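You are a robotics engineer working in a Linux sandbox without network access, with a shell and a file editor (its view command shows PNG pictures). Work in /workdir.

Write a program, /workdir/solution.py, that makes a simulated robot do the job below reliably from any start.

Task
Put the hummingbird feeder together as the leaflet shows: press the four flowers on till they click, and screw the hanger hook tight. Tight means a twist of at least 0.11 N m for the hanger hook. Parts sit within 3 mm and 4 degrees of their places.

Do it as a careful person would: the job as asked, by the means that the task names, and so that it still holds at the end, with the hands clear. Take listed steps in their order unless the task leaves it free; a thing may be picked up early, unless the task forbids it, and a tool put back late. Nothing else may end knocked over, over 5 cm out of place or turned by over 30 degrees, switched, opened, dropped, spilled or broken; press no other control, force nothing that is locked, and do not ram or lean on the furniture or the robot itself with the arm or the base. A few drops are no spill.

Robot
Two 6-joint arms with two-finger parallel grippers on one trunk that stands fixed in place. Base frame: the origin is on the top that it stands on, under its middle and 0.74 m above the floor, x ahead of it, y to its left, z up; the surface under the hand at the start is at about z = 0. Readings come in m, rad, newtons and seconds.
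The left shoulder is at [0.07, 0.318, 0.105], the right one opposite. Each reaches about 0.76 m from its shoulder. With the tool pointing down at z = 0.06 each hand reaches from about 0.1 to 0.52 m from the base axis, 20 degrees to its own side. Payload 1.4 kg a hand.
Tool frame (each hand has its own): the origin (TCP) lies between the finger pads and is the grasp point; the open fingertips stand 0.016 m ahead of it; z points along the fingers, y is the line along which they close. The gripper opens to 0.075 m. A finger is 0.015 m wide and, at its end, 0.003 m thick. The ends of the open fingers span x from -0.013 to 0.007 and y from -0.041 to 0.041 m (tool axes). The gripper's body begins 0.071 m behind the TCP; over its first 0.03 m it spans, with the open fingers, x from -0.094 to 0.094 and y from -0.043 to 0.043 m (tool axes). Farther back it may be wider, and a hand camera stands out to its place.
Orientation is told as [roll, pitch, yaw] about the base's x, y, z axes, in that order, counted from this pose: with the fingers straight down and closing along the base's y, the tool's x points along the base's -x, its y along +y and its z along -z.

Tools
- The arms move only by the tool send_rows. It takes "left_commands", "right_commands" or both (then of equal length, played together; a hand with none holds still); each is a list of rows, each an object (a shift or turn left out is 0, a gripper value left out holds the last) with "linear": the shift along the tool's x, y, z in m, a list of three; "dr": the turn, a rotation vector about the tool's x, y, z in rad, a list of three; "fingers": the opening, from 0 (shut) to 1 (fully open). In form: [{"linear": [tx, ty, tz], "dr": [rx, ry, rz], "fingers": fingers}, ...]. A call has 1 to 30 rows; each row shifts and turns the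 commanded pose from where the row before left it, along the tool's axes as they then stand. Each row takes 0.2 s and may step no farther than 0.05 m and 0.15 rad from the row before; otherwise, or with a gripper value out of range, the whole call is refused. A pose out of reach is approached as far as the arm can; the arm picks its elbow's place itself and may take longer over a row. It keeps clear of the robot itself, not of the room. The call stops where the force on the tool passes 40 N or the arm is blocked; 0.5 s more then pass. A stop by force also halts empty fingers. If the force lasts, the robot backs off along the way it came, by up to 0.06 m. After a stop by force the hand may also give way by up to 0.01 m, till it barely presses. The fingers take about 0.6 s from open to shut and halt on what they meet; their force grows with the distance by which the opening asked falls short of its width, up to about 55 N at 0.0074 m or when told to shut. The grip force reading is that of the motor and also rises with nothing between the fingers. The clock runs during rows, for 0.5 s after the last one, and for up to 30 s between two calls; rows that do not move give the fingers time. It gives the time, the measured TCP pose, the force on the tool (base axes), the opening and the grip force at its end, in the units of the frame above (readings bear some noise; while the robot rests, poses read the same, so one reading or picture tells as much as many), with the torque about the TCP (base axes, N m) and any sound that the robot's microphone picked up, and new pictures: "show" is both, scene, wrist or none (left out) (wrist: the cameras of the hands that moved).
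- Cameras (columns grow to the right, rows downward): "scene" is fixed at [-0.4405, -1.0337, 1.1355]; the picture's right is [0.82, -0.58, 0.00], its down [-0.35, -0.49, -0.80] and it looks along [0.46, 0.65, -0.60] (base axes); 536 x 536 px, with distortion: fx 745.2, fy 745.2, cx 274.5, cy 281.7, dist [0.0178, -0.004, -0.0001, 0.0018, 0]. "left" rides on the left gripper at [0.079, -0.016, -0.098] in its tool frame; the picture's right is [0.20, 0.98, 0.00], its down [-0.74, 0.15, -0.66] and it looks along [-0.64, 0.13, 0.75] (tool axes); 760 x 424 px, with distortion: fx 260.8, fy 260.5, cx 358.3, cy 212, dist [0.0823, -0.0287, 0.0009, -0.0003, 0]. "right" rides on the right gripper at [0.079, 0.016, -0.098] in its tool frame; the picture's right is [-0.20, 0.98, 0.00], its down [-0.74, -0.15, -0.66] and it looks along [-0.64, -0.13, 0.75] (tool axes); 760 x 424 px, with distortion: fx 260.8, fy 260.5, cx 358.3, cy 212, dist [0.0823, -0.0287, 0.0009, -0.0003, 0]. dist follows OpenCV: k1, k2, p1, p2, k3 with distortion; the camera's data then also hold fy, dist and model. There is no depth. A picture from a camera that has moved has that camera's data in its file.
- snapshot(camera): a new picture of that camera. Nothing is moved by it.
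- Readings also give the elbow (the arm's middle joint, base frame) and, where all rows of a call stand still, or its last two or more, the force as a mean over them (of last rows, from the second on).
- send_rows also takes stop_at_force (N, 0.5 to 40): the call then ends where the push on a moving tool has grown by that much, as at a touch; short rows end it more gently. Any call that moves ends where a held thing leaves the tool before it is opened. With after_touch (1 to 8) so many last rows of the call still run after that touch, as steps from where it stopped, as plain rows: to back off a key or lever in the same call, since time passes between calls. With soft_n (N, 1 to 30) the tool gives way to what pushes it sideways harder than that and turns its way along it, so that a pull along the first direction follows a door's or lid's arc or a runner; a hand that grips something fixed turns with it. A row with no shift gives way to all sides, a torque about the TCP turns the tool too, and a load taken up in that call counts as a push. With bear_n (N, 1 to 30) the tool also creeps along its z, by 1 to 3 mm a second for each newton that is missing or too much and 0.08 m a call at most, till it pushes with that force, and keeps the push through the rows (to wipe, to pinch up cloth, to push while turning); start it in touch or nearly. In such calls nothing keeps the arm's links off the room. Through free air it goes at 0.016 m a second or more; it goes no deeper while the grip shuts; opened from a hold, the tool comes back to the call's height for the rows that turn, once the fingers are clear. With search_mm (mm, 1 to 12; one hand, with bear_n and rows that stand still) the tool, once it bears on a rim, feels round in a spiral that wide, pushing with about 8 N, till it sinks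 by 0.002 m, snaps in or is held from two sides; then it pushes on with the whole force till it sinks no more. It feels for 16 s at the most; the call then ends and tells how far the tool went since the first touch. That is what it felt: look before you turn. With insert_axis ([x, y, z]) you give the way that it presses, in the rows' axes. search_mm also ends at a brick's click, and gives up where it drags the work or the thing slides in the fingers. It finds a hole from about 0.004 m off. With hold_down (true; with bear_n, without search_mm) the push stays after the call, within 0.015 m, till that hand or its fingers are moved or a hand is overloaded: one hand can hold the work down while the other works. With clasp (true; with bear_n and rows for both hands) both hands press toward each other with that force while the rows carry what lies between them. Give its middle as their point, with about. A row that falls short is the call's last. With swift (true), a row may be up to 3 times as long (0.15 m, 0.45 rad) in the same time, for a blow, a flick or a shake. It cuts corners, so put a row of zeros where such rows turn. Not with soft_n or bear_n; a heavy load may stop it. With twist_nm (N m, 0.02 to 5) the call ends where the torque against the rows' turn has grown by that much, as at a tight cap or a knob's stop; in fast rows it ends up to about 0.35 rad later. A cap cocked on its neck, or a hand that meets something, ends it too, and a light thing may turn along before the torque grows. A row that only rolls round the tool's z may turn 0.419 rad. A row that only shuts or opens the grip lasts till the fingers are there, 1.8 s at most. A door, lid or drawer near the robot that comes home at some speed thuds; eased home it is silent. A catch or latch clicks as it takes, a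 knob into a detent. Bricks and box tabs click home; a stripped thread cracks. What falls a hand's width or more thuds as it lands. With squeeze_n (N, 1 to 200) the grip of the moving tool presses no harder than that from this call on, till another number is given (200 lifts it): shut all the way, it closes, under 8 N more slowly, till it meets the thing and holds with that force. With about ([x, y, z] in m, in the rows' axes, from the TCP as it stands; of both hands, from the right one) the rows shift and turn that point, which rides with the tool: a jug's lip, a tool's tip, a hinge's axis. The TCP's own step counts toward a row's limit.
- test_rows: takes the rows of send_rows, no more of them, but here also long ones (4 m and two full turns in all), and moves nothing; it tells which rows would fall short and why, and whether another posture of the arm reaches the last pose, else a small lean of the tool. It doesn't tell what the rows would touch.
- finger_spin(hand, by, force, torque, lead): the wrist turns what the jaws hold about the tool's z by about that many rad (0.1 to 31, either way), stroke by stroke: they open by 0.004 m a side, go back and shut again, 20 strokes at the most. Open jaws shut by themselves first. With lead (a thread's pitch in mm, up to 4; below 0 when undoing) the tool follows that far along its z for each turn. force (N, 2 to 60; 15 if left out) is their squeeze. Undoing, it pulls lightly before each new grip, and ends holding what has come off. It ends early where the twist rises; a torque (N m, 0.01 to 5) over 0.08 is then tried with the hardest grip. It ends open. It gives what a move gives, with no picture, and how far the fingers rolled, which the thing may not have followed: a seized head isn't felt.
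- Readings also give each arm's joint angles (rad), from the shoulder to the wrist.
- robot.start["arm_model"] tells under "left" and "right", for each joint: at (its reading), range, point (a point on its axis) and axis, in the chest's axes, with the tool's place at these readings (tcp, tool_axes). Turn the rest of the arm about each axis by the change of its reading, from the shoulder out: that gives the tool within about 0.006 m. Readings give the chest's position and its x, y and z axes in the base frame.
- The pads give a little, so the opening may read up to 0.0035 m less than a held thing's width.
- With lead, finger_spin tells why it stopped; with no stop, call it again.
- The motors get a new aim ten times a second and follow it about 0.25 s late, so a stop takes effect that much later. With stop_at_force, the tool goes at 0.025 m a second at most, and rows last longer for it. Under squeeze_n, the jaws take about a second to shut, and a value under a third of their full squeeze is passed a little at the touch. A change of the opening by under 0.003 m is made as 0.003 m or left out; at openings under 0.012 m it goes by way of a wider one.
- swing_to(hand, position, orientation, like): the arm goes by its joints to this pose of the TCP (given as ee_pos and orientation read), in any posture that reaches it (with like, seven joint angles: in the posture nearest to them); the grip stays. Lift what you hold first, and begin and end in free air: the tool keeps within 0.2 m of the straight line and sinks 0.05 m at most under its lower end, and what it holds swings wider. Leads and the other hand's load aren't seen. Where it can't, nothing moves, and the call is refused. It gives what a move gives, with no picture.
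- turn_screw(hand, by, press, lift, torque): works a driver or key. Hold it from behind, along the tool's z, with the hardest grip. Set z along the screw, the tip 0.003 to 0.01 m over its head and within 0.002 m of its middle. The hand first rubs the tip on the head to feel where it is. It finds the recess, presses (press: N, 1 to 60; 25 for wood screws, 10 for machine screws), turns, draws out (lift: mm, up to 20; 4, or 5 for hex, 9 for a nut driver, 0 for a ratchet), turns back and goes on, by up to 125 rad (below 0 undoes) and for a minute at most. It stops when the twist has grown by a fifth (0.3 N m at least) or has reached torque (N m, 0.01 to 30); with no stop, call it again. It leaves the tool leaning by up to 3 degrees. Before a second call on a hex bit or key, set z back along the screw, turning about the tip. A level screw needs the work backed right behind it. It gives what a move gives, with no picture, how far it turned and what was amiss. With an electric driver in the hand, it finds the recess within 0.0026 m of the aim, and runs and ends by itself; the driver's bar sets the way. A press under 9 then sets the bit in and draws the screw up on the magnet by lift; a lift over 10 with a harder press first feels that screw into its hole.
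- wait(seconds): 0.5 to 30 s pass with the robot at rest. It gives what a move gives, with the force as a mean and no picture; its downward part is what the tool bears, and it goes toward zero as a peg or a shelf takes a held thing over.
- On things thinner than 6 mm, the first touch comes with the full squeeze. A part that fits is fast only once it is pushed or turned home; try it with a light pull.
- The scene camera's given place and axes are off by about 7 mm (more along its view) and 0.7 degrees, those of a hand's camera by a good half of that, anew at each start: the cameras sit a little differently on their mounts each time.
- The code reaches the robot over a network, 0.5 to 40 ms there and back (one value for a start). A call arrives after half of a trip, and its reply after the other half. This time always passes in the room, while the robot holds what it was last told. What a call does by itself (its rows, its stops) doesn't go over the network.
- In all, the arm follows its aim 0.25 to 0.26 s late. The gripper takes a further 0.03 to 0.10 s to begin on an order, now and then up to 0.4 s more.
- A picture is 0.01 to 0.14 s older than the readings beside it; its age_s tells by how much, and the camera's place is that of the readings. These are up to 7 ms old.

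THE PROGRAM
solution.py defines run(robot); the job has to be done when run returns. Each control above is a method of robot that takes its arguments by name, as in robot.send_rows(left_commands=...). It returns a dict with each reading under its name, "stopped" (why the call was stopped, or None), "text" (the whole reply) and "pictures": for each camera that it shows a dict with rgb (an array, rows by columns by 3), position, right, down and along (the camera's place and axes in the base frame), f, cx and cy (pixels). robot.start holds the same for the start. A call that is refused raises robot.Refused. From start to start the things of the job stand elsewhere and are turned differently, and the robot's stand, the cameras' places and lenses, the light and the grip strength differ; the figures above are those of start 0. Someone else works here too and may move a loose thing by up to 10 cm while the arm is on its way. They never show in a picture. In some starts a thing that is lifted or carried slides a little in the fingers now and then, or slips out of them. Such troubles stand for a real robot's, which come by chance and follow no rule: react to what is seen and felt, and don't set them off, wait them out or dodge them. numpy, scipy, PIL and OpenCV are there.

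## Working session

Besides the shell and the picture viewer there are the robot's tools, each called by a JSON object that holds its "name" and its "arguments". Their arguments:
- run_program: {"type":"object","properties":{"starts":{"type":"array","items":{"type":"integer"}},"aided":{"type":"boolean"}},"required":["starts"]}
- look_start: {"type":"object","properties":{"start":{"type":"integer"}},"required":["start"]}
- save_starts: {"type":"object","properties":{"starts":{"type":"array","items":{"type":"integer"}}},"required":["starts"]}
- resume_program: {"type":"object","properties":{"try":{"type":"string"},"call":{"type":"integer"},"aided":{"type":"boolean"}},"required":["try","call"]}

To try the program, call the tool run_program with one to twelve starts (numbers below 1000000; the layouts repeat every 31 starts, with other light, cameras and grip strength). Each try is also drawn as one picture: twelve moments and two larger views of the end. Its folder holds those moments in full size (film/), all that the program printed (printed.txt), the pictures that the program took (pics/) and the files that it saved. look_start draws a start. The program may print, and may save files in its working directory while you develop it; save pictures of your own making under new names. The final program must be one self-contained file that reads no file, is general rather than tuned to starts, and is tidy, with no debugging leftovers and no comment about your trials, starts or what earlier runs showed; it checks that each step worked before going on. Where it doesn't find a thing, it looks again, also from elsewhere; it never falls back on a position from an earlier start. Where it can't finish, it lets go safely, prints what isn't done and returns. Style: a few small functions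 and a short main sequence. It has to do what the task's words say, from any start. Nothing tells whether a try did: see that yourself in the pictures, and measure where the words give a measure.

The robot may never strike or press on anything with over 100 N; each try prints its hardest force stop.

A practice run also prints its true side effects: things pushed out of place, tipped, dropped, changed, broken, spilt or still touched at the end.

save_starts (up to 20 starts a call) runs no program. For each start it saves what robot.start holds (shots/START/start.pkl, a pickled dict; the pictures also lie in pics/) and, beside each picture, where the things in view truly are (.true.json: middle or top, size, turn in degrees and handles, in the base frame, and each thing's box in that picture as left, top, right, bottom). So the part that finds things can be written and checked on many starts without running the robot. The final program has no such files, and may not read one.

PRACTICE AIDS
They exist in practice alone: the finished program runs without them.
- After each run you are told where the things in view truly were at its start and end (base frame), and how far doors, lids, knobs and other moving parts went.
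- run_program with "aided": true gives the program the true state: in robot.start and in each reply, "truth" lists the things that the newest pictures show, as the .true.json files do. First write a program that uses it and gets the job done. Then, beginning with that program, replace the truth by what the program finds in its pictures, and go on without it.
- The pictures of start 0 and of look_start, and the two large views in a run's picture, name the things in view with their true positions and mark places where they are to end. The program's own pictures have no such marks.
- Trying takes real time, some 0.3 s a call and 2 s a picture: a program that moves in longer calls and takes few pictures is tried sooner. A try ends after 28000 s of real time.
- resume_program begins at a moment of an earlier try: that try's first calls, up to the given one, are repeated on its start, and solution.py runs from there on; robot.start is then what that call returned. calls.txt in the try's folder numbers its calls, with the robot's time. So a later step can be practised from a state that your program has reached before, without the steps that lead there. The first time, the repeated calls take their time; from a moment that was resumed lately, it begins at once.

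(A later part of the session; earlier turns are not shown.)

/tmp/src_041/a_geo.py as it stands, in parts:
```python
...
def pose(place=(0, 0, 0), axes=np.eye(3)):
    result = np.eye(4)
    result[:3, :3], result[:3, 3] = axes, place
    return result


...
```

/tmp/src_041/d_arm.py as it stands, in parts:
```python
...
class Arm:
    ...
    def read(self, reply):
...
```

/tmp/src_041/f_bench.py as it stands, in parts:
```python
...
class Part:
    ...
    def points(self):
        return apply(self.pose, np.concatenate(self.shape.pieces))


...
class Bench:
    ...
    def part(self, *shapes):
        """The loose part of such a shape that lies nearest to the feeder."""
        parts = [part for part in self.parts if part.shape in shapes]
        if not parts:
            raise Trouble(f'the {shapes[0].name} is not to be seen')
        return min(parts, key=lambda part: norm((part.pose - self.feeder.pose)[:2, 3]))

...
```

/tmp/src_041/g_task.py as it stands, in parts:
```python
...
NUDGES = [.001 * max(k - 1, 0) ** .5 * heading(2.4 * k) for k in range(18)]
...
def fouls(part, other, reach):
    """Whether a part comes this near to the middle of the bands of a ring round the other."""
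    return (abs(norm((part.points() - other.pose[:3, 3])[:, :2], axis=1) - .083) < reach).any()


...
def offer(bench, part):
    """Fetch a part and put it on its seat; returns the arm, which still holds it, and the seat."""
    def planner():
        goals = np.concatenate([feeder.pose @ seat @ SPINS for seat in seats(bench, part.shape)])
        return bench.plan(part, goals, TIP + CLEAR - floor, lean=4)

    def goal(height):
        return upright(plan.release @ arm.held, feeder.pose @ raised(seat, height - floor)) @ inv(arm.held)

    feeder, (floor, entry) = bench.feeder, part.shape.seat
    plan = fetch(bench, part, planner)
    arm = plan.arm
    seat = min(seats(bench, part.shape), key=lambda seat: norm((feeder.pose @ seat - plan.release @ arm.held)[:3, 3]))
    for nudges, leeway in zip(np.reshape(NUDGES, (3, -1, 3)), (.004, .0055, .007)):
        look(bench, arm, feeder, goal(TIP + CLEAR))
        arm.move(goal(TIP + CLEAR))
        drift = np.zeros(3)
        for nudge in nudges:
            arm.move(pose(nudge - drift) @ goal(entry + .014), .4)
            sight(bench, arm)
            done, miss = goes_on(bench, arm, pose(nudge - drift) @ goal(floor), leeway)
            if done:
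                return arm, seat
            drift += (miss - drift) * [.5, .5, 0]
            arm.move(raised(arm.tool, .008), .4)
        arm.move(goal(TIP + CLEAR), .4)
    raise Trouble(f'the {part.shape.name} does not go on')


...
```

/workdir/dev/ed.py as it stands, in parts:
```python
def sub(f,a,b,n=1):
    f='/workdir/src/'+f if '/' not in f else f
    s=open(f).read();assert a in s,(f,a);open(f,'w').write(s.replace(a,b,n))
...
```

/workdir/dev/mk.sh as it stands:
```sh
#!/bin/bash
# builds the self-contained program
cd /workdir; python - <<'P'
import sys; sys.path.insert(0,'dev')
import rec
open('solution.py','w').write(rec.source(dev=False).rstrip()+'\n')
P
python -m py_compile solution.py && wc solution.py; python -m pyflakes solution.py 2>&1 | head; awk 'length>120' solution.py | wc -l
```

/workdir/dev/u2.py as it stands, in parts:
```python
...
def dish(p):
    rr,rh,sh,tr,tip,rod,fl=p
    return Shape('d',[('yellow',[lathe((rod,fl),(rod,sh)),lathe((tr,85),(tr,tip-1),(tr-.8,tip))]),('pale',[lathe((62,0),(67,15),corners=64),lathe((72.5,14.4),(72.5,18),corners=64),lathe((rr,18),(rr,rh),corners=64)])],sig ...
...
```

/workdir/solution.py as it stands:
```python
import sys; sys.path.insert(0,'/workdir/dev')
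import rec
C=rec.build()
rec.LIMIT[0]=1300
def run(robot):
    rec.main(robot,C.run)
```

View /tmp/m.png

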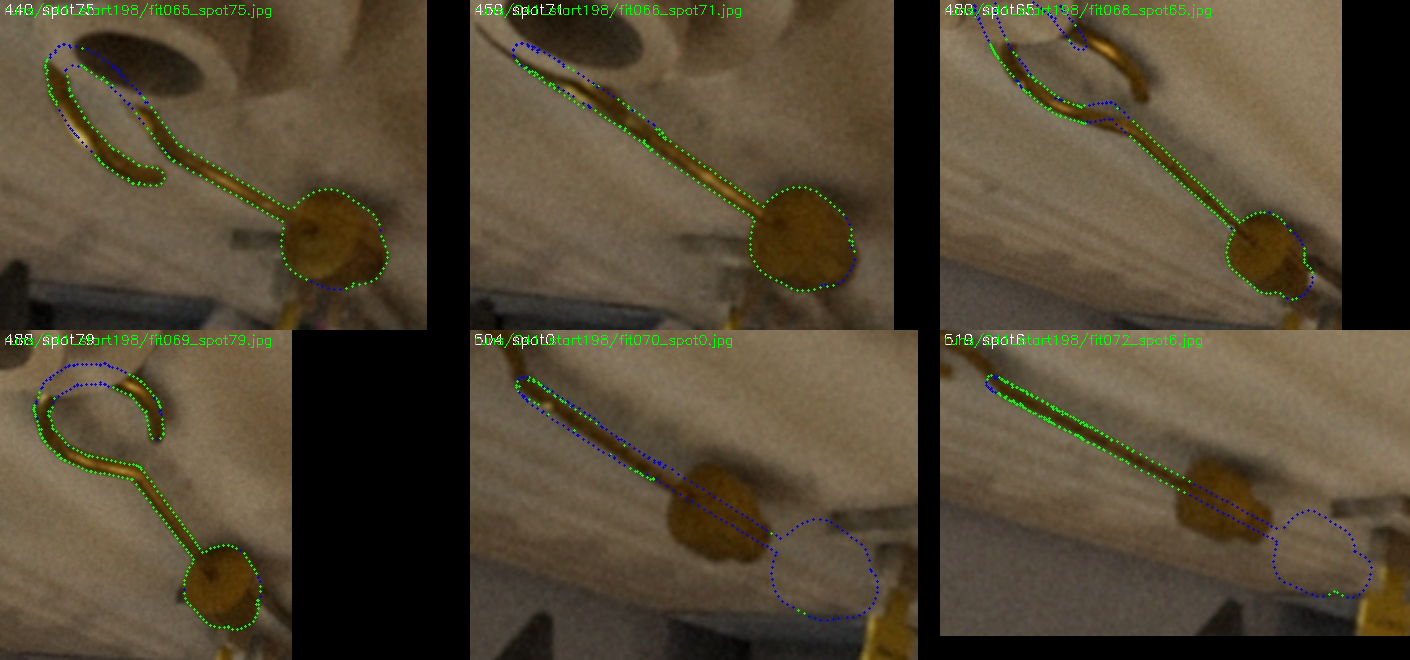

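View /tmp/m2.png

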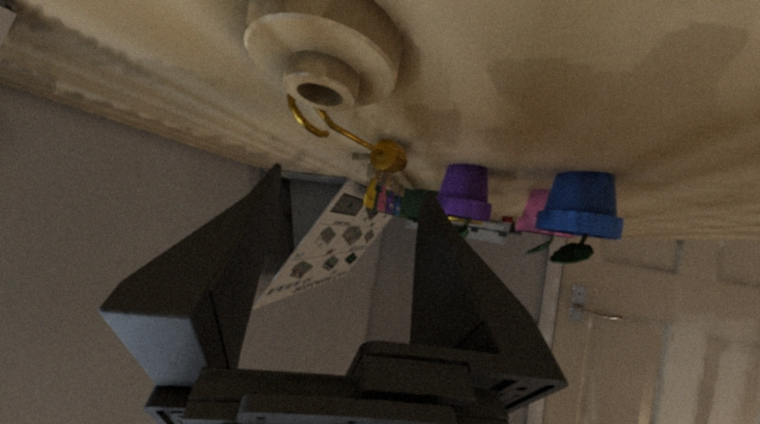

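```bash
cd /workdir && python - <<'P'
import sys;sys.path.insert(0,'dev')
from ed import sub
sub('src/g_task.py','''    return (abs(norm((part.points() - other.pose[:3, 3])[:, :2], axis=1) - .083) < reach).any()
''','''    outward = norm((part.points() - other.pose[:3, 3])[:, :2], axis=1) - .083
    return outward.min() < reach and outward.max() > -reach
''')
sub('src/g_task.py','''    for nudges, leeway in zip(np.reshape(NUDGES, (3, -1, 3)), (.004, .0055, .007)):
''','''    leeways = (.004,) if part.shape is STANDING else (.004, .0055, .007)        # a hook is better gripped anew
    for nudges, leeway in zip(np.reshape(NUDGES, (3, -1, 3)), leeways):
''')
P
cat > /tmp/a.py <<'P'
import sys,glob,os;sys.path.insert(0,'/workdir/dev')
import rec,pl,numpy as np
from core import *
for run in sorted(glob.glob('/workdir/runs/0[34]*_start*')):
    if os.path.basename(run)<'036' or not os.path.exists(run+'/ck_p0.pkl'): continue
    try: B=pl.ck(run)
    except Exception as e: print(run,'x',e);continue
    H=[p for p in B.parts if p.shape is HOOK];R=[p for p in B.parts if p.shape is RING]
    if H and R:
        o=norm((H[0].points()-R[0].pose[:3,3])[:,:2],axis=1)-.083
        if o.min()<.04: print(os.path.basename(run),int(run.split('start')[1])%31,'range %.3f %.3f'%(o.min(),o.max()),'old',(abs(o)<.011).any(),'new',fouls(H[0],R[0],.011))
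P
python /tmp/a.py; grep -c "offset" runs/0{37,38,39,41}_start*/log.txt | awk -F: '{printf "%s ", $2}'
```

```text
037_start100 7 range -0.045 0.071 old False new True
037_start108 15 range -0.032 0.002 old True new True
037_start110 17 range 0.018 0.104 old False new False
037_start113 20 range -0.012 0.064 old True new True
037_start121 28 range 0.032 0.145 old False new False
037_start93 0 range -0.006 0.034 old True new True
037_start95 2 range -0.046 0.046 old False new True
037_start99 6 range -0.032 0.085 old True new True
038_start127 3 range 0.022 0.098 old False new False
038_start137 13 range 0.023 0.094 old False new False
038_start145 21 range 0.023 0.133 old False new False
038_start150 26 range 0.015 0.049 old False new False
038_start151 27 range -0.014 0.049 old True new True
039_start157 2 range -0.047 0.048 old False new True
039_start172 17 range 0.018 0.104 old False new False
039_start174 19 range -0.040 -0.004 old True new True
039_start181 26 range 0.015 0.049 old False new False
041_start186 0 range -0.001 0.030 old True new True
041_start192 6 range -0.027 0.089 old True new True
041_start193 7 range -0.045 0.071 old False new True
041_start201 15 range -0.031 0.003 old True new True
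041_start203 17 range 0.017 0.104 old False new False
041_start206 20 range -0.014 0.065 old True new True
041_start214 28 range 0.030 0.144 old False new False
1 1 1 3 2 1 0 1 1 2 0 1 2 1 1 2 2 2 2 1 2 1 0 2 1 2 0 3 0 2 2 1 2 2 1 2 3 2 2 2 0 0 2 1 19 1 1 1 
```

```bash
cd /workdir && dev/mk.sh; python - <<'P'
import ast,re,collections
s=open('solution.py').read();t=ast.parse(s)
defs=set()
for n in ast.walk(t):
    if isinstance(n,(ast.FunctionDef,ast.ClassDef)): defs.add(n.name)
    if isinstance(n,ast.Name) and isinstance(n.ctx,ast.Store): defs.add(n.id)
    if isinstance(n,ast.Attribute) and isinstance(n.ctx,ast.Store): defs.add(n.attr)
    if isinstance(n,ast.alias): defs.add(n.asname or n.name)
    if isinstance(n,ast.arg): defs.add(n.arg)
loads={n.id for n in ast.walk(t) if isinstance(n,ast.Name) and isinstance(n.ctx,ast.Load)}|{n.attr for n in ast.walk(t) if isinstance(n,ast.Attribute) and isinstance(n.ctx,ast.Load)}
print('unused',sorted(defs-loads))
import builtins
print('undefined',sorted({n.id for n in ast.walk(t) if isinstance(n,ast.Name) and isinstance(n.ctx,ast.Load)}-defs-set(dir(builtins))))
# unused locals per function
for f in ast.walk(t):
    if isinstance(f,ast.FunctionDef):
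        st={n.id for n in ast.walk(f) if isinstance(n,ast.Name) and isinstance(n.ctx,ast.Store)}|{a.arg for a in f.args.args}
        ld={n.id for n in ast.walk(f) if isinstance(n,ast.Name) and isinstance(n.ctx,ast.Load)}
        if st-ld-{'_','self'}: print(f.name,st-ld)
print(re.findall(r'.*(?:open\(|truth|print\(|DEV).*',s))
P
head -20 solution.py; python -c "import solution"
```

```text
 1653 10267 82050 solution.py
python3.13: No module named pyflakes
0
unused ['_', 'run']
undefined []
["        print(f'Trouble: {trouble}.')", "            return print('The feeder is put together.')", "    print('Not done:', ', '.join(undone))"]
from contextlib import suppress
from copy import copy
from dataclasses import dataclass, replace
from functools import cached_property, lru_cache
from itertools import chain, product

import cv2
import numpy as np
from scipy.linalg import block_diag
from scipy.spatial.transform import Rotation

norm, inv, rad = np.linalg.norm, np.linalg.inv, np.radians
UP = np.array([0., 0., 1.])
DOWN = np.diag([-1., 1., -1.])


# ---------------------------------------------------------------- poses (4 x 4 matrices)

def rot(vector):
    return cv2.Rodrigues(np.array(vector, float))[0]
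```

```bash
cd /workdir && python - <<'P'
s=open('src/a_geo.py').read()
open('src/a_geo.py','w').write('''"""Put the hummingbird feeder together: ring, cover, four flowers, ant moat and hanger hook, all onto the dish.

The parts are found by fitting their outlines to the hand cameras' pictures, which also teaches a model of the arms'
errors. Each part is looked at before it is taken, while it is held, and once it is on. After any trouble the hands
let go safely, look over the table again and go on from where the job stands.
"""
'''+s)
P
dev/mk.sh; cp solution.py /tmp/final_v1.py; rm -rf /tmp/src_042; cp -r src /tmp/src_042
```

```text
 1659 10347 82478 solution.py
python3.13: No module named pyflakes
0
```

{"name": "run_program", "arguments": {"starts": [217,218,219,220,221,222,223,224,225,226,227,228]}}

```text
start 217: the program ran to its end; ended at 1019 s after 658 calls; force stops 0; side effects: none; picture: runs/042_start217/film.png
truly, at the start (base frame, m): nectar dish middle [0.377, 0.218, 0.048], turned 145.0 degrees; perch ring middle [0.338, 0.47, 0.006], turned -88.0 degrees; feeder cover middle [0.48, -0.08, 0.015], turned 178.0 degrees; ant moat middle [0.181, 0.349, 0.013], turned 2.0 degrees; feeder flower middle [0.213, 0.255, 0.008], turned -163.0 degrees; feeder flower middle [0.177, 0.188, 0.008], turned -66.0 degrees; feeder flower middle [0.193, -0.134, 0.008], turned -8.0 degrees; feeder flower middle [0.368, 0.082, 0.008], turned -72.0 degrees; hanger hook middle [0.359, 0.55, 0.019], turned 76.0 degrees; blue pot middle [0.265, 0.812, 0.037], turned -90.0 degrees; hook block middle [0.395, 0.615, 0.01], turned -90.0 degrees; pink pot middle [0.265, 0.9, 0.037], turned -90.0 degrees; yellow plant label middle [0.441, 0.8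, 0.03], turned -90.0 degrees; yellow pot middle [0.352, 0.9, 0.037], turned -90.0 degrees; pink plant label middle [0.439, 0.84, 0.03], turned -90.0 degrees; label stand middle [0.44, 0.86, 0.011], turned -90.0 degrees
truly, at the end (base frame, m): nectar dish middle [0.361, 0.21, 0.048], turned 124.0 degrees; perch ring middle [0.361, 0.211, 0.024], turned -142.0 degrees; feeder cover middle [0.361, 0.211, 0.05], turned -66.0 degrees; ant moat middle [0.362, 0.21, 0.077], turned 142.0 degrees; feeder flower middle [0.344, 0.167, 0.054], turned 81.0 degrees; feeder flower middle [0.406, 0.194, 0.054], turned -91.0 degrees; feeder flower middle [0.317, 0.229, 0.054], turned 41.0 degrees; feeder flower middle [0.379, 0.256, 0.054], turned 92.0 degrees; hanger hook middle [0.361, 0.21, 0.149], turned -72.0 degrees; hook block middle [0.395, 0.615, 0.01], turned -90.0 degrees; feeder leaflet middle [0.61, 0.303, 0.133], turned -90.0 degrees
The feeder is put together.

start 218: the program ran to its end; ended at 1019 s after 657 calls; force stops 0; side effects: none; picture: runs/042_start218/film.png
truly, at the start (base frame, m): nectar dish middle [0.197, -0.005, 0.048], turned -108.0 degrees; perch ring middle [0.371, 0.234, 0.006], turned -89.0 degrees; feeder cover middle [0.465, -0.269, 0.015], turned 109.0 degrees; ant moat middle [0.209, 0.234, 0.013], turned -78.0 degrees; feeder flower middle [0.224, -0.136, 0.008], turned 11.0 degrees; feeder flower middle [0.276, -0.308, 0.008], turned 105.0 degrees; feeder flower middle [0.33, -0.02, 0.008], turned 179.0 degrees; feeder flower middle [0.446, -0.069, 0.008], turned 11.0 degrees; hanger hook middle [0.222, 0.371, 0.011], turned -17.0 degrees; hook block middle [0.395, 0.415, 0.01], turned -90.0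 degrees; feeder leaflet middle [0.594, 0.099, 0.133], turned -88.0 degrees; yellow plant label middle [0.441, 0.6, 0.03], turned -90.0 degrees; purple pot middle [0.352, 0.612, 0.037], turned -90.0 degrees; blue pot middle [0.265, 0.612, 0.037], turned -90.0 degrees; pink plant label middle [0.439, 0.64, 0.03], turned -90.0 degrees; label stand middle [0.44, 0.66, 0.011], turned -90.0 degrees
truly, at the end (base frame, m): nectar dish middle [0.182, 0.008, 0.048], turned -132.0 degrees; perch ring middle [0.182, 0.008, 0.024], turned 169.0 degrees; feeder cover middle [0.183, 0.008, 0.05], turned 134.0 degrees; ant moat middle [0.183, 0.008, 0.077], turned 156.0 degrees; feeder flower middle [0.184, 0.056, 0.054], turned -20.0 degrees; feeder flower middle [0.182, -0.04, 0.054], turned -174.0 degrees; feeder flower middle [0.135, 0.009, 0.054], turned -29.0 degrees; feeder flower middle [0.231, 0.008, 0.054], turned 7.0 degrees; hanger hook middle [0.182, 0.008, 0.149], turned 84.0 degrees; hook block middle [0.395, 0.415, 0.01], turned -90.0 degrees; blue pot middle [0.265, 0.612, 0.037], turned -90.0 degrees
Trouble: the left arm was stopped: stopped in row 7 (left hand): the held thing left the tool; the commanded pose is now the measured one.
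The feeder is put together.

start 219: the program ran to its end; ended at 1005 s after 656 calls; force stops 0; side effects: none; picture: runs/042_start219/film.png
truly, at the start (base frame, m): nectar dish middle [0.168, 0.067, 0.048], turned -114.0 degrees; perch ring middle [0.303, 0.4, 0.006], turned -87.0 degrees; feeder cover middle [0.475, -0.063, 0.015], turned 7.0 degrees; ant moat middle [0.367, 0.64, 0.013], turned 11.0 degrees; feeder flower middle [0.398, -0.181, 0.008], turned -32.0 degrees; feeder flower middle [0.145, 0.227, 0.008], turned 84.0 degrees; feeder flower middle [0.3, -0.037, 0.008], turned 26.0 degrees; feeder flower middle [0.192, -0.124, 0.008], turned -75.0 degrees; hanger hook middle [0.282, 0.329, 0.014], turned -167.0 degrees; feeder leaflet middle [0.581, 0.257, 0.133], turned -93.0 degrees; hook block middle [0.395, 0.565, 0.01], turned -90.0 degrees
truly, at the end (base frame, m): nectar dish middle [0.207, 0.101, 0.048], turned -134.0 degrees; perch ring middle [0.206, 0.101, 0.024], turned 172.0 degrees; feeder cover middle [0.206, 0.102, 0.05], turned 30.0 degrees; ant moat middle [0.207, 0.102, 0.077], turned -158.0 degrees; feeder flower middle [0.219, 0.148, 0.054], turned 18.0 degrees; feeder flower middle [0.16, 0.114, 0.054], turned -138.0 degrees; feeder flower middle [0.194, 0.055, 0.054], turned -47.0 degrees; feeder flower middle [0.253, 0.089, 0.054], turned -42.0 degrees; hanger hook middle [0.207, 0.101, 0.149], turned -105.0 degrees; hook block middle [0.395, 0.565, 0.01], turned -90.0 degrees; feeder leaflet middle [0.581, 0.257, 0.133], turned -93.0 degrees
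The feeder is put together.

start 220: the program ran to its end; ended at 995 s after 661 calls; force stops 0; side effects: none; picture: runs/042_start220/film.png
truly, at the start (base frame, m): nectar dish middle [0.375, 0.138, 0.048], turned -131.0 degrees; perch ring middle [0.512, 0.274, 0.006], turned 134.0 degrees; feeder cover middle [0.224, 0.041, 0.015], turned 35.0 degrees; ant moat middle [0.484, 0.507, 0.013], turned -83.0 degrees; feeder flower middle [0.414, 0.013, 0.008], turned -112.0 degrees; feeder flower middle [0.223, 0.319, 0.008], turned 151.0 degrees; feeder flower middle [0.157, 0.201, 0.008], turned 13.0 degrees; feeder flower middle [0.065, -0.068, 0.008], turned -178.0 degrees; hanger hook middle [0.591, 0.384, 0.009], turned 90.0 degrees; hook block middle [0.674, 0.363, 0.01], turned -139.0 degrees; feeder leaflet middle [0.582, -0.003, 0.133], turned -135.0 degrees; blue pot middle [0.691, 0.599, 0.037], turned -135.0 degrees; purple pot middle [0.752, 0.537, 0.037], turned -135.0 degrees; yellow plant label middle [0.806, 0.466, 0.03], turned -135.0 degrees
truly, at the end (base frame, m): nectar dish middle [0.299, 0.2, 0.048], turned -167.0 degrees; perch ring middle [0.298, 0.201, 0.024], turned 57.0 degrees; feeder cover middle [0.298, 0.201, 0.05], turned 56.0 degrees; ant moat middle [0.299, 0.201, 0.077], turned -165.0 degrees; feeder flower middle [0.289, 0.248, 0.054], turned -159.0 degrees; feeder flower middle [0.346, 0.211, 0.054], turned 80.0 degrees; feeder flower middle [0.251, 0.192, 0.054], turned -165.0 degrees; feeder flower middle [0.308, 0.154, 0.054], turned 139.0 degrees; hanger hook middle [0.299, 0.2, 0.149], turned 158.0 degrees
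truly, parts that move: side window handle turns from 0 (shut) to 90 (open) degrees: 0 at the start, 0 to 0 on the way, 0 at the end
The feeder is put together.

start 221: the program ran to its end; ended at 948 s after 625 calls; force stops 0; side effects: none; picture: runs/042_start221/film.png
truly, at the start (base frame, m): nectar dish middle [0.303, -0.23, 0.048], turned 95.0 degrees; perch ring middle [0.306, 0.016, 0.006], turned 176.0 degrees; feeder cover middle [0.366, -0.455, 0.015], turned 51.0 degrees; ant moat middle [-0.009, -0.161, 0.013], turned 14.0 degrees; feeder flower middle [0.22, -0.368, 0.008], turned -153.0 degrees; feeder flower middle [0.11, -0.116, 0.008], turned 95.0 degrees; feeder flower middle [0.265, -0.655, 0.008], turned -78.0 degrees; feeder flower middle [0.144, -0.475, 0.008], turned 130.0 degrees; hanger hook middle [0.129, 0.126, 0.009], turned 172.0 degrees; yellow plant label middle [0.391, 0.35, 0.03], turned -90.0 degrees; pink plant label middle [0.389, 0.39, 0.03], turned -90.0 degrees; purple pot middle [0.302, 0.362, 0.037], turned -90.0 degrees; purple plant label middle [0.389, 0.43, 0.03], turned -90.0 degrees; label stand middle [0.39, 0.41, 0.011], turned -90.0 degrees; hook block middle [0.345, 0.165, 0.01], turned -90.0 degrees; blue plant label middle [0.389, 0.47, 0.03], turned -90.0 degrees
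truly, at the end (base frame, m): nectar dish middle [0.273, -0.231, 0.048], turned 50.0 degrees; perch ring middle [0.273, -0.232, 0.024], turned 59.0 degrees; feeder cover middle [0.272, -0.231, 0.05], turned 38.0 degrees; ant moat middle [0.273, -0.232, 0.077], turned 172.0 degrees; feeder flower middle [0.32, -0.237, 0.054], turned 148.0 degrees; feeder flower middle [0.266, -0.278, 0.054], turned -59.0 degrees; feeder flower middle [0.279, -0.183, 0.054], turned 38.0 degrees; feeder flower middle [0.225, -0.225, 0.054], turned -139.0 degrees; hanger hook middle [0.273, -0.231, 0.149], turned 106.0 degrees; label stand middle [0.39, 0.41, 0.011], turned -90.0 degrees; hook block middle [0.345, 0.165, 0.01], turned -90.0 degrees; feeder leaflet middle [0.553, -0.083, 0.133], turned -85.0 degrees
The feeder is put together.

start 222: the program ran to its end; ended at 872 s after 576 calls; force stops 0; side effects: none; picture: runs/042_start222/film.png
truly, at the start (base frame, m): nectar dish middle [0.352, 0.097, 0.048], turned -4.0 degrees; perch ring middle [0.298, 0.348, 0.006], turned 100.0 degrees; feeder cover middle [0.481, -0.132, 0.015], turned -131.0 degrees; ant moat middle [0.462, 0.427, 0.013], turned 5.0 degrees; feeder flower middle [0.195, 0.187, 0.008], turned -39.0 degrees; feeder flower middle [0.237, -0.152, 0.008], turned -178.0 degrees; feeder flower middle [0.335, -0.16, 0.008], turned -100.0 degrees; hanger hook middle [0.403, 0.594, 0.009], turned -110.0 degrees; feeder leaflet middle [0.609, 0.304, 0.133], turned -88.0 degrees; hook block middle [0.395, 0.515, 0.01], turned -90.0 degrees; yellow plant label middle [0.441, 0.7, 0.03], turned -90.0 degrees; purple pot middle [0.352, 0.712, 0.037], turned -90.0 degrees
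truly, at the end (base frame, m): nectar dish middle [0.338, 0.1, 0.048], turned -22.0 degrees; perch ring middle [0.338, 0.1, 0.024], turned 73.0 degrees; feeder cover middle [0.337, 0.1, 0.05], turned -98.0 degrees; ant moat middle [0.338, 0.1, 0.077], turned -61.0 degrees; feeder flower middle [0.308, 0.138, 0.054], turned -30.0 degrees; feeder flower middle [0.366, 0.061, 0.054], turned -104.0 degrees; feeder flower middle [0.375, 0.129, 0.054], turned 156.0 degrees; feeder flower middle [0.299, 0.071, 0.054], turned -30.0 degrees; hanger hook middle [0.338, 0.1, 0.149], turned 112.0 degrees; hook block middle [0.395, 0.515, 0.01], turned -90.0 degrees; feeder leaflet middle [0.609, 0.304, 0.133], turned -88.0 degrees; blue pot middle [0.265, 0.712, 0.037], turned -90.0 degrees
The feeder is put together.

start 223: the program ran to its end; ended at 938 s after 611 calls; force stops 0; side effects: none; picture: runs/042_start223/film.png
truly, at the start (base frame, m): nectar dish middle [0.359, 0.12, 0.048], turned 87.0 degrees; perch ring middle [0.328, 0.388, 0.006], turned -7.0 degrees; feeder cover middle [0.403, -0.125, 0.015], turned 90.0 degrees; feeder flower middle [0.196, -0.016, 0.008], turned -102.0 degrees; feeder flower middle [0.188, 0.203, 0.008], turned -127.0 degrees; feeder flower middle [0.282, -0.045, 0.008], turned 137.0 degrees; feeder flower middle [0.189, -0.077, 0.008], turned 75.0 degrees; hanger hook middle [0.388, 0.483, 0.016], turned -27.0 degrees; feeder leaflet middle [0.572, 0.263, 0.133], turned -88.0 degrees; hook block middle [0.398, 0.557, 0.01], turned -113.0 degrees
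truly, at the end (base frame, m): nectar dish middle [0.345, 0.129, 0.048], turned 60.0 degrees; perch ring middle [0.345, 0.129, 0.024], turned -104.0 degrees; feeder cover middle [0.346, 0.129, 0.05], turned 109.0 degrees; ant moat middle [0.346, 0.129, 0.077], turned -11.0 degrees; feeder flower middle [0.389, 0.108, 0.054], turned -62.0 degrees; feeder flower middle [0.302, 0.15, 0.054], turned -152.0 degrees; feeder flower middle [0.325, 0.086, 0.054], turned 82.0 degrees; feeder flower middle [0.367, 0.173, 0.054], turned 34.0 degrees; hanger hook middle [0.345, 0.129, 0.149], turned 72.0 degrees; hook block middle [0.398, 0.557, 0.01], turned -113.0 degrees; feeder leaflet middle [0.572, 0.263, 0.133], turned -88.0 degrees
The feeder is put together.

start 224: the program ran to its end; ended at 949 s after 607 calls; force stops 0; side effects: none; picture: runs/042_start224/film.png
truly, at the start (base frame, m): nectar dish middle [0.255, 0.057, 0.048], turned -99.0 degrees; perch ring middle [0.388, 0.263, 0.006], turned -85.0 degrees; feeder cover middle [0.378, -0.264, 0.015], turned 100.0 degrees; ant moat middle [0.062, 0.098, 0.013], turned 92.0 degrees; feeder flower middle [0.458, 0.09, 0.008], turned -45.0 degrees; feeder flower middle [0.405, -0.122, 0.008], turned 19.0 degrees; feeder flower middle [0.395, -0.053, 0.008], turned 138.0 degrees; feeder flower middle [0.107, -0.051, 0.008], turned -104.0 degrees; hanger hook middle [0.469, 0.21, 0.014], turned 48.0 degrees; hook block middle [0.395, 0.415, 0.01], turned -90.0 degrees; feeder leaflet middle [0.609, 0.191, 0.133], turned -90.0 degrees; yellow plant label middle [0.441, 0.6, 0.03], turned -90.0 degrees; purple pot middle [0.352, 0.612, 0.037], turned -90.0 degrees; blue pot middle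 [0.265, 0.612, 0.037], turned -90.0 degrees; pink plant label middle [0.439, 0.64, 0.03], turned -90.0 degrees; label stand middle [0.44, 0.66, 0.011], turned -90.0 degrees
truly, at the end (base frame, m): nectar dish middle [0.247, 0.065, 0.048], turned -127.0 degrees; perch ring middle [0.248, 0.064, 0.024], turned -143.0 degrees; feeder cover middle [0.247, 0.065, 0.049], turned 154.0 degrees; ant moat middle [0.248, 0.064, 0.077], turned -133.0 degrees; feeder flower middle [0.263, 0.019, 0.054], turned -94.0 degrees; feeder flower middle [0.232, 0.111, 0.054], turned 110.0 degrees; feeder flower middle [0.202, 0.05, 0.054], turned 134.0 degrees; feeder flower middle [0.293, 0.08, 0.054], turned -109.0 degrees; hanger hook middle [0.247, 0.065, 0.149], turned 66.0 degrees; blue pot middle [0.265, 0.612, 0.037], turned -90.0 degrees; purple pot middle [0.352, 0.612, 0.037], turned -90.0 degrees; yellow plant label middle [0.441, 0.6, 0.03], turned -90.0 degrees; pink pot middle [0.265, 0.7, 0.037], turned -90.0 degrees; pink plant label middle [0.439, 0.64, 0.03], turned -90.0 degrees; yellow pot middle [0.352, 0.7, 0.037], turned -90.0 degrees; feeder leaflet middle [0.609, 0.191, 0.133], turned -90.0 degrees
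The feeder is put together.

start 225: the program ran to its end; ended at 912 s after 604 calls; force stops 0; side effects: none; picture: runs/042_start225/film.png
truly, at the start (base frame, m): nectar dish middle [0.375, 0.239, 0.048], turned 2.0 degrees; perch ring middle [0.344, 0.435, 0.006], turned -88.0 degrees; feeder cover middle [0.368, 0.032, 0.015], turned -167.0 degrees; ant moat middle [0.154, 0.361, 0.013], turned 16.0 degrees; feeder flower middle [0.225, 0.14, 0.008], turned 120.0 degrees; feeder flower middle [0.32, -0.088, 0.008], turned 163.0 degrees; feeder flower middle [0.267, -0.108, 0.008], turned -173.0 degrees; feeder flower middle [0.177, 0.251, 0.008], turned 48.0 degrees; hanger hook middle [0.226, 0.595, 0.011], turned -131.0 degrees; feeder leaflet middle [0.588, 0.326, 0.133], turned -93.0 degrees; hook block middle [0.287, 0.607, 0.01], turned -106.0 degrees
truly, at the end (base frame, m): nectar dish middle [0.35, 0.238, 0.048], turned -34.0 degrees; perch ring middle [0.351, 0.239, 0.024], turned 162.0 degrees; feeder cover middle [0.35, 0.238, 0.05], turned -158.0 degrees; ant moat middle [0.35, 0.238, 0.077], turned 107.0 degrees; feeder flower middle [0.394, 0.219, 0.054], turned 173.0 degrees; feeder flower middle [0.331, 0.194, 0.054], turned 48.0 degrees; feeder flower middle [0.306, 0.256, 0.054], turned -145.0 degrees; feeder flower middle [0.369, 0.282, 0.054], turned 85.0 degrees; hanger hook middle [0.35, 0.238, 0.149], turned -69.0 degrees; hook block middle [0.287, 0.607, 0.01], turned -106.0 degrees; feeder leaflet middle [0.588, 0.326, 0.133], turned -93.0 degrees
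The feeder is put together.

start 226: the program ran to its end; ended at 1018 s after 662 calls; force stops 0; side effects: none; picture: runs/042_start226/film.png
truly, at the start (base frame, m): nectar dish middle [0.322, 0.09, 0.048], turned 110.0 degrees; perch ring middle [0.459, 0.283, 0.006], turned -137.0 degrees; feeder cover middle [0.187, -0.051, 0.015], turned -142.0 degrees; ant moat middle [0.584, 0.521, 0.013], turned -107.0 degrees; feeder flower middle [0.241, 0.206, 0.008], turned 113.0 degrees; feeder flower middle [0.191, 0.273, 0.008], turned -156.0 degrees; feeder flower middle [0.143, 0.13, 0.008], turned -169.0 degrees; feeder flower middle [-0.014, 0.12, 0.008], turned 54.0 degrees; hanger hook middle [0.502, 0.468, 0.009], turned -121.0 degrees; hook block middle [0.643, 0.368, 0.01], turned -135.0 degrees; feeder leaflet middle [0.588, 0.019, 0.133], turned -135.0 degrees; blue pot middle [0.691, 0.599, 0.037], turned -135.0 degrees; purple pot middle [0.752, 0.537, 0.037], turned -135.0 degrees
truly, at the end (base frame, m): nectar dish middle [0.29, 0.083, 0.048], turned 69.0 degrees; perch ring middle [0.289, 0.083, 0.024], turned 154.0 degrees; feeder cover middle [0.29, 0.083, 0.05], turned -115.0 degrees; ant moat middle [0.289, 0.084, 0.077], turned 146.0 degrees; feeder flower middle [0.274, 0.129, 0.054], turned 80.0 degrees; feeder flower middle [0.335, 0.1, 0.054], turned -152.0 degrees; feeder flower middle [0.245, 0.067, 0.054], turned 108.0 degrees; feeder flower middle [0.306, 0.038, 0.054], turned 169.0 degrees; hanger hook middle [0.29, 0.083, 0.149], turned -126.0 degrees
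truly, parts that move: side window handle turns from 0 (shut) to 90 (open) degrees: 0 at the start, 0 to 0 on the way, 0 at the end; side window casement turns from 0 (shut) to 80 (open) degrees: -0 at the start, -0 to -0 on the way, -0 at the end
The feeder is put together.

start 227: the program ran to its end; ended at 1055 s after 678 calls; force stops 0; side effects: none; picture: runs/042_start227/film.png
truly, at the start (base frame, m): nectar dish middle [0.295, 0.235, 0.048], turned -89.0 degrees; perch ring middle [0.288, 0.464, 0.006], turned -90.0 degrees; feeder cover middle [0.389, 0.022, 0.015], turned -56.0 degrees; ant moat middle [0.108, 0.53, 0.013], turned 15.0 degrees; feeder flower middle [0.408, 0.251, 0.008], turned -45.0 degrees; feeder flower middle [0.143, 0.232, 0.008], turned -93.0 degrees; feeder flower middle [0.182, -0.059, 0.008], turned 15.0 degrees; feeder flower middle [0.218, 0.035, 0.008], turned -56.0 degrees; hanger hook middle [0.407, 0.596, 0.009], turned -158.0 degrees; feeder leaflet middle [0.557, 0.374, 0.133], turned -91.0 degrees; hook block middle [0.332, 0.609, 0.01], turned -92.0 degrees
truly, at the end (base frame, m): nectar dish middle [0.278, 0.249, 0.048], turned -129.0 degrees; perch ring middle [0.278, 0.25, 0.024], turned 170.0 degrees; feeder cover middle [0.278, 0.25, 0.05], turned -121.0 degrees; ant moat middle [0.278, 0.249, 0.077], turned -174.0 degrees; feeder flower middle [0.267, 0.297, 0.054], turned -125.0 degrees; feeder flower middle [0.231, 0.239, 0.054], turned 135.0 degrees; feeder flower middle [0.325, 0.262, 0.054], turned 83.0 degrees; feeder flower middle [0.29, 0.203, 0.054], turned -45.0 degrees; hanger hook middle [0.278, 0.249, 0.149], turned 84.0 degrees; feeder leaflet middle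 [0.557, 0.374, 0.133], turned -91.0 degrees; hook block middle [0.332, 0.609, 0.01], turned -92.0 degrees
truly, parts that move: side window handle turns from 0 (shut) to 90 (open) degrees: 0 at the start, 0 to 0 on the way, 0 at the end
The feeder is put together.

start 228: the program ran to its end; ended at 1177 s after 755 calls; force stops 0; side effects: none; picture: runs/042_start228/film.png
truly, at the start (base frame, m): nectar dish middle [0.324, 0.236, 0.048], turned -87.0 degrees; perch ring middle [0.326, 0.499, 0.006], turned -91.0 degrees; feeder cover middle [0.325, 0.022, 0.015], turned -78.0 degrees; ant moat middle [0.421, 0.697, 0.013], turned 74.0 degrees; feeder flower middle [0.127, 0.048, 0.008], turned 158.0 degrees; feeder flower middle [0.204, 0.356, 0.008], turned -96.0 degrees; feeder flower middle [0.145, 0.191, 0.008], turned 48.0 degrees; feeder flower middle [0.348, -0.106, 0.008], turned -52.0 degrees; hanger hook middle [0.33, 0.71, 0.009], turned 154.0 degrees; feeder leaflet middle [0.592, 0.3, 0.133], turned -87.0 degrees; hook block middle [0.348, 0.655, 0.01], turned -83.0 degrees
truly, at the end (base frame, m): nectar dish middle [0.303, 0.293, 0.048], turned -158.0 degrees; perch ring middle [0.303, 0.293, 0.024], turned 138.0 degrees; feeder cover middle [0.303, 0.293, 0.05], turned -101.0 degrees; ant moat middle [0.303, 0.293, 0.077], turned -71.0 degrees; feeder flower middle [0.263, 0.267, 0.054], turned 76.0 degrees; feeder flower middle [0.33, 0.253, 0.054], turned 133.0 degrees; feeder flower middle [0.343, 0.32, 0.054], turned 82.0 degrees; feeder flower middle [0.277, 0.333, 0.054], turned -51.0 degrees; hanger hook middle [0.303, 0.293, 0.149], turned -105.0 degrees; feeder leaflet middle [0.592, 0.3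, 0.133], turned -87.0 degrees; hook block middle [0.348, 0.655, 0.01], turned -83.0 degrees
truly, parts that move: side window handle turns from 0 (shut) to 90 (open) degrees: 0 at the start, 0 to 0 on the way, 0 at the end
The feeder is put together.
```

```bash
cd /workdir && tail -22 runs/042_start228/calls.txt | cut -c1-220; ls runs/042_start228/film; python - <<'P'
import cv2,glob,numpy as np
ims=[]
for s in range(217,229):
    im=cv2.imread(f'runs/042_start{s}/film.png');t=im[600:,120:520];t=cv2.resize(t,(400,400));cv2.putText(t,str(s),(5,20),0,.7,(255,255,255),2);ims.append(t)
cv2.imwrite('/tmp/m.png',np.vstack([np.hstack(ims[i:i+4]) for i in (0,4,8)]))
P
```

```text
734 1145.2 s send_rows
735 1146.3 s send_rows
736 1147.5 s send_rows
737 1148.6 s send_rows
738 1149.7 s send_rows
739 1150.9 s send_rows
740 1152.0 s send_rows
741 1153.1 s send_rows
742 1154.4 s send_rows
743 1155.6 s send_rows
744 1156.7 s send_rows
745 1157.8 s send_rows
746 1159.5 s send_rows
747 1160.6 s send_rows
748 1162.1 s send_rows
749 1163.2 s send_rows
750 1168.4 s send_rows
751 1171.7 s send_rows
752 1174.1 s send_rows
753 1174.8 s send_rows
754 1175.0 s test_rows
755 1176.8 s send_rows
00_0s.png
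01_38s.png
02_76s.png
03_141s.png
04_201s.png
05_303s.png
06_374s.png
07_515s.png
08_711s.png
09_880s.png
10_1041s.png
11_1177s.png
```

View /tmp/m.png

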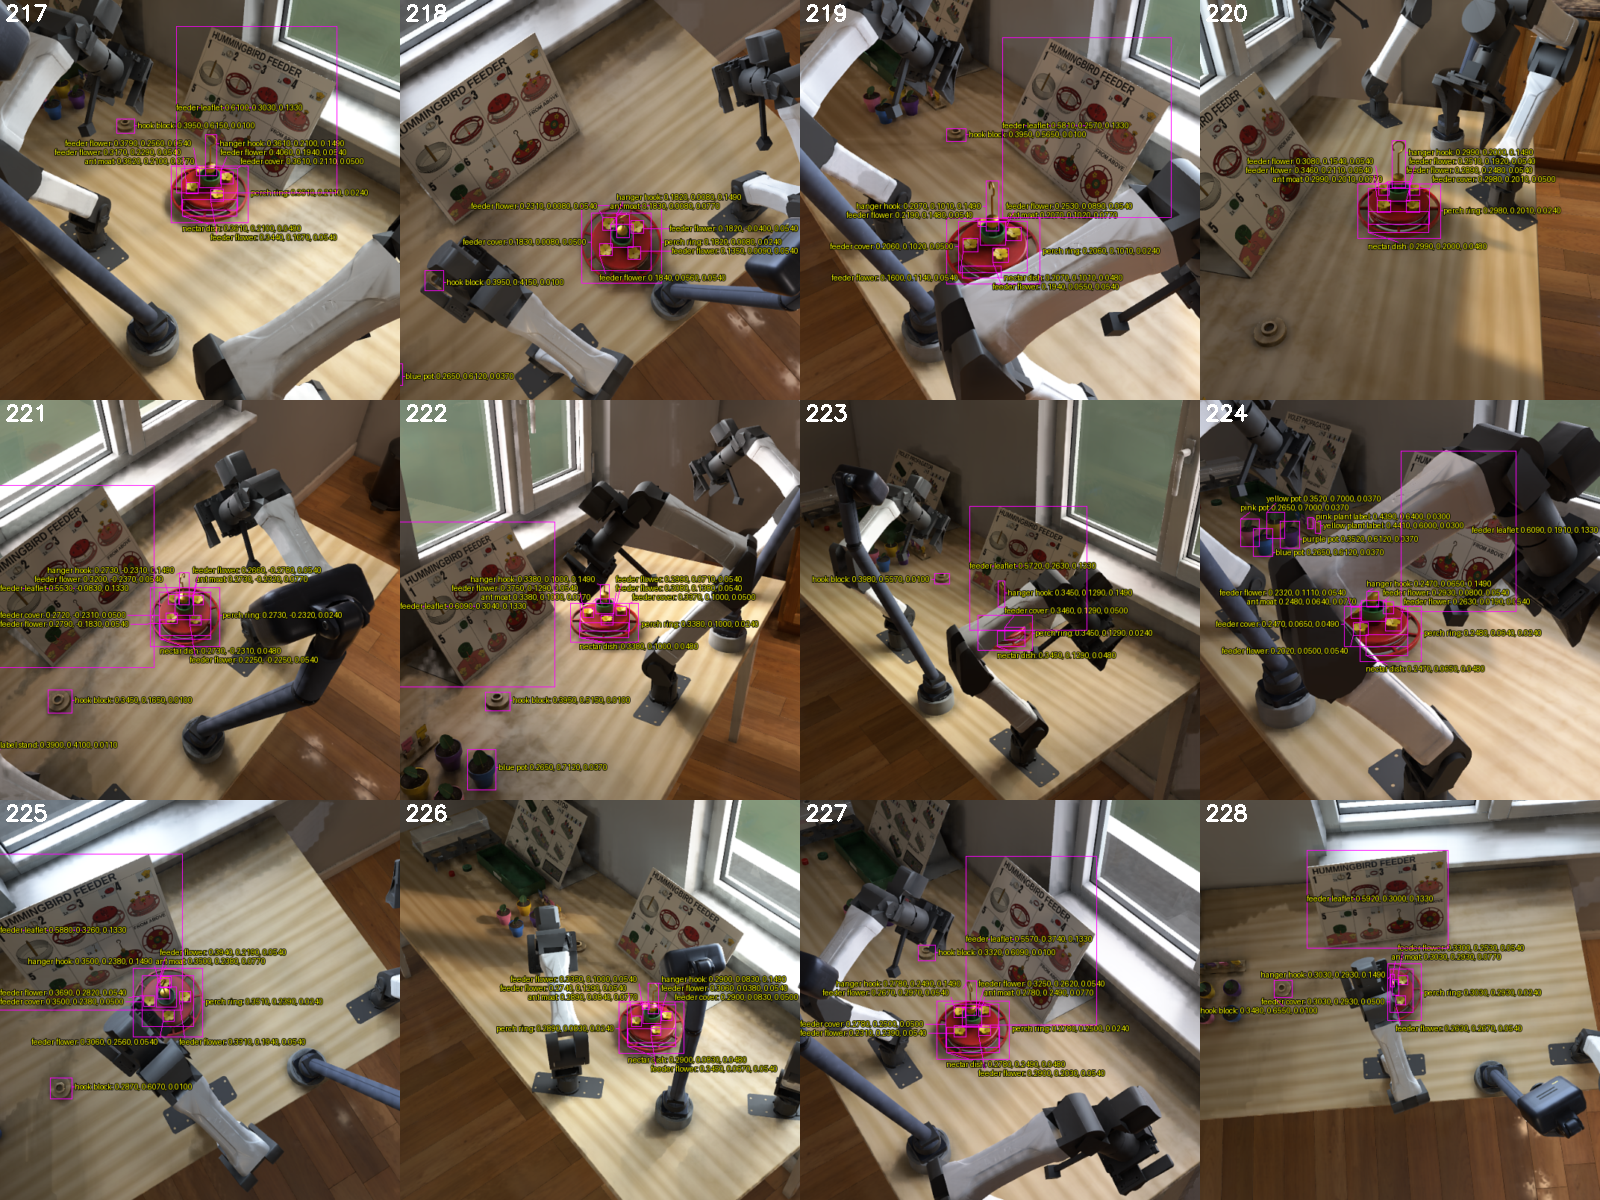

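```bash
cd /workdir && for d in runs/041_start{186,187,190,192,200,201,203,206,214,215}; do python - $d <<'P'
import re,sys,numpy as np
T=open(sys.argv[1]+'/log.txt').read()
fr=[float(x) for x in re.findall(r'rolled (-?[\d.]+)',T)]
R=re.findall(r'roll (-?[\d.]+) twist (-?[\d.]+).*?\| z (\d+) t(\d+) yaw (-?\d+) rel (\d+)',T)
print(sys.argv[1][-3:],'free-running %.2f'%np.median(fr),'| last twists',[float(r[1]) for r in R[-7:]],'| hook vs dish deg',[int(r[5]) for r in R[-7:]],'z',R[-1][2])
P
done; cat dev/lay.py | head -20
```

```text
186 free-running -0.11 | last twists [0.05, 0.05, 0.12, 0.07, 0.11, 0.06, 0.17] | hook vs dish deg [245, 240, 235, 230, 225, 220, 215] z 90
187 free-running 0.17 | last twists [0.3, 0.23, 0.13, 0.17, 0.17, 0.27, 0.57] | hook vs dish deg [2, 2, 357, 357, 356, 356, 356] z 90
190 free-running 0.15 | last twists [0.26, 0.21, 0.19, 0.24, 0.32, 0.34, 0.42] | hook vs dish deg [96, 94, 90, 87, 84, 82, 79] z 90
192 free-running 0.15 | last twists [0.24, 0.23, 0.24, 0.32, 0.28, 0.37, 0.39] | hook vs dish deg [58, 57, 55, 50, 48, 45, 43] z 90
200 free-running -0.02 | last twists [0.06, 0.07, 0.06, -0.01, 0.03, 0.16, 0.27] | hook vs dish deg [338, 333, 328, 323, 318, 313, 309] z 90
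201 free-running 0.22 | last twists [0.19, 0.2, 0.23, 0.27, 0.38, 0.4, 0.5] | hook vs dish deg [121, 118, 115, 110, 105, 101, 97] z 90
203 free-running 0.22 | last twists [-0.06, 0.08, 0.05, 0.1, 0.25, 0.44, 0.54] | hook vs dish deg [133, 133, 133, 133, 133, 131, 127] z 90
206 free-running 0.13 | last twists [0.23, 0.36, 0.17, 0.29, 0.23, 0.26, 0.45] | hook vs dish deg [19, 19, 10, 10, 1, 1, 1] z 90
214 free-running 0.11 | last twists [0.14, 0.11, 0.13, 0.16, 0.23, 0.31, 0.36] | hook vs dish deg [278, 277, 277, 273, 270, 266, 262] z 90
215 free-running 0.14 | last twists [0.11, 0.13, 0.24, 0.32, 0.25, 0.3, 0.52] | hook vs dish deg [117, 117, 117, 117, 103, 103, 103] z 90
import json,glob,pickle,numpy as np
import cv2
def things(s):
    out={}
    for c in ['scene','left','right']:
        for t in json.load(open(f'shots/{s}/pics/000_{c}.true.json'))['things']:
            out[(t['name'],tuple(t['centre']))]=t
    return list(out.values())
if __name__=='__main__':
    ims=[]
    for s in range(32):
        T=things(s)
        print('---',s)
        im=np.full((260,420,3),255,np.uint8)
        P=lambda c:(int(210-c[1]*220),int(200-c[0]*220))
        for t in T:
            n=t['name']
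            if any(k in n for k in['nectar','perch','cover','moat','hook','leaflet']): print('  ',n,t['centre'],t['size'],t['yaw'],t['tilt'],t['foot_top_z'],{k:v for k,v in t.items() if k not in['name','centre','size','yaw','tilt','foot_top_z','box']})
            col={'nectar dish':(200,150,0),'perch ring':(0,0,255),'feeder cover':(255,0,255),'ant moat':(0,160,0),'feeder flower':(0,200,220),'hanger hook':(0,80,160),'hook block':(0,0,0)}.get(n,(170,170,170))
            if n=='hanger hook':
```

{"name": "look_start", "arguments": {"start": 117}}

```text
t: 0.0
left_ee_pos: [0.3993, 0.2925, 0.1173]
left_orientation: [-0.018, -0.002, 0.004]
left_contact_force: [1.0, -1.7, -0.6]
left_moment: [0.02, 0.01, 0.02]
left_grip_width: 0.075
left_grasp_force: 0.1
left_joint angles: [0.01, 0.435, 0.0, 1.323, 1.381, 1.553, 0.016]
left_elbow: [0.191, 0.298, 0.3441]
right_ee_pos: [0.2383, -0.4634, 0.1735]
right_orientation: [0.0, 0.0, -0.023]
right_contact_force: [0.2, -0.5, 0.3]
right_moment: [0.0, -0.03, -0.01]
right_grip_width: 0.075
right_grasp_force: 0.0
right_joint angles: [-0.637, 0.031, 0.0, 1.6, 1.51, 1.571, -0.614]
right_elbow: [0.083, -0.317, 0.369]
chest position: [0.0003, 0.0, 0.105]
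chest axes: [[1.0, 0.0, 0.0], [0.0, 1.0, 0.0], [0.0, 0.0, 1.0]]
pictures: runs/043_start117/pics/000_scene.png, runs/043_start117/pics/000_right.png, runs/043_start117/pics/000_left.png
```

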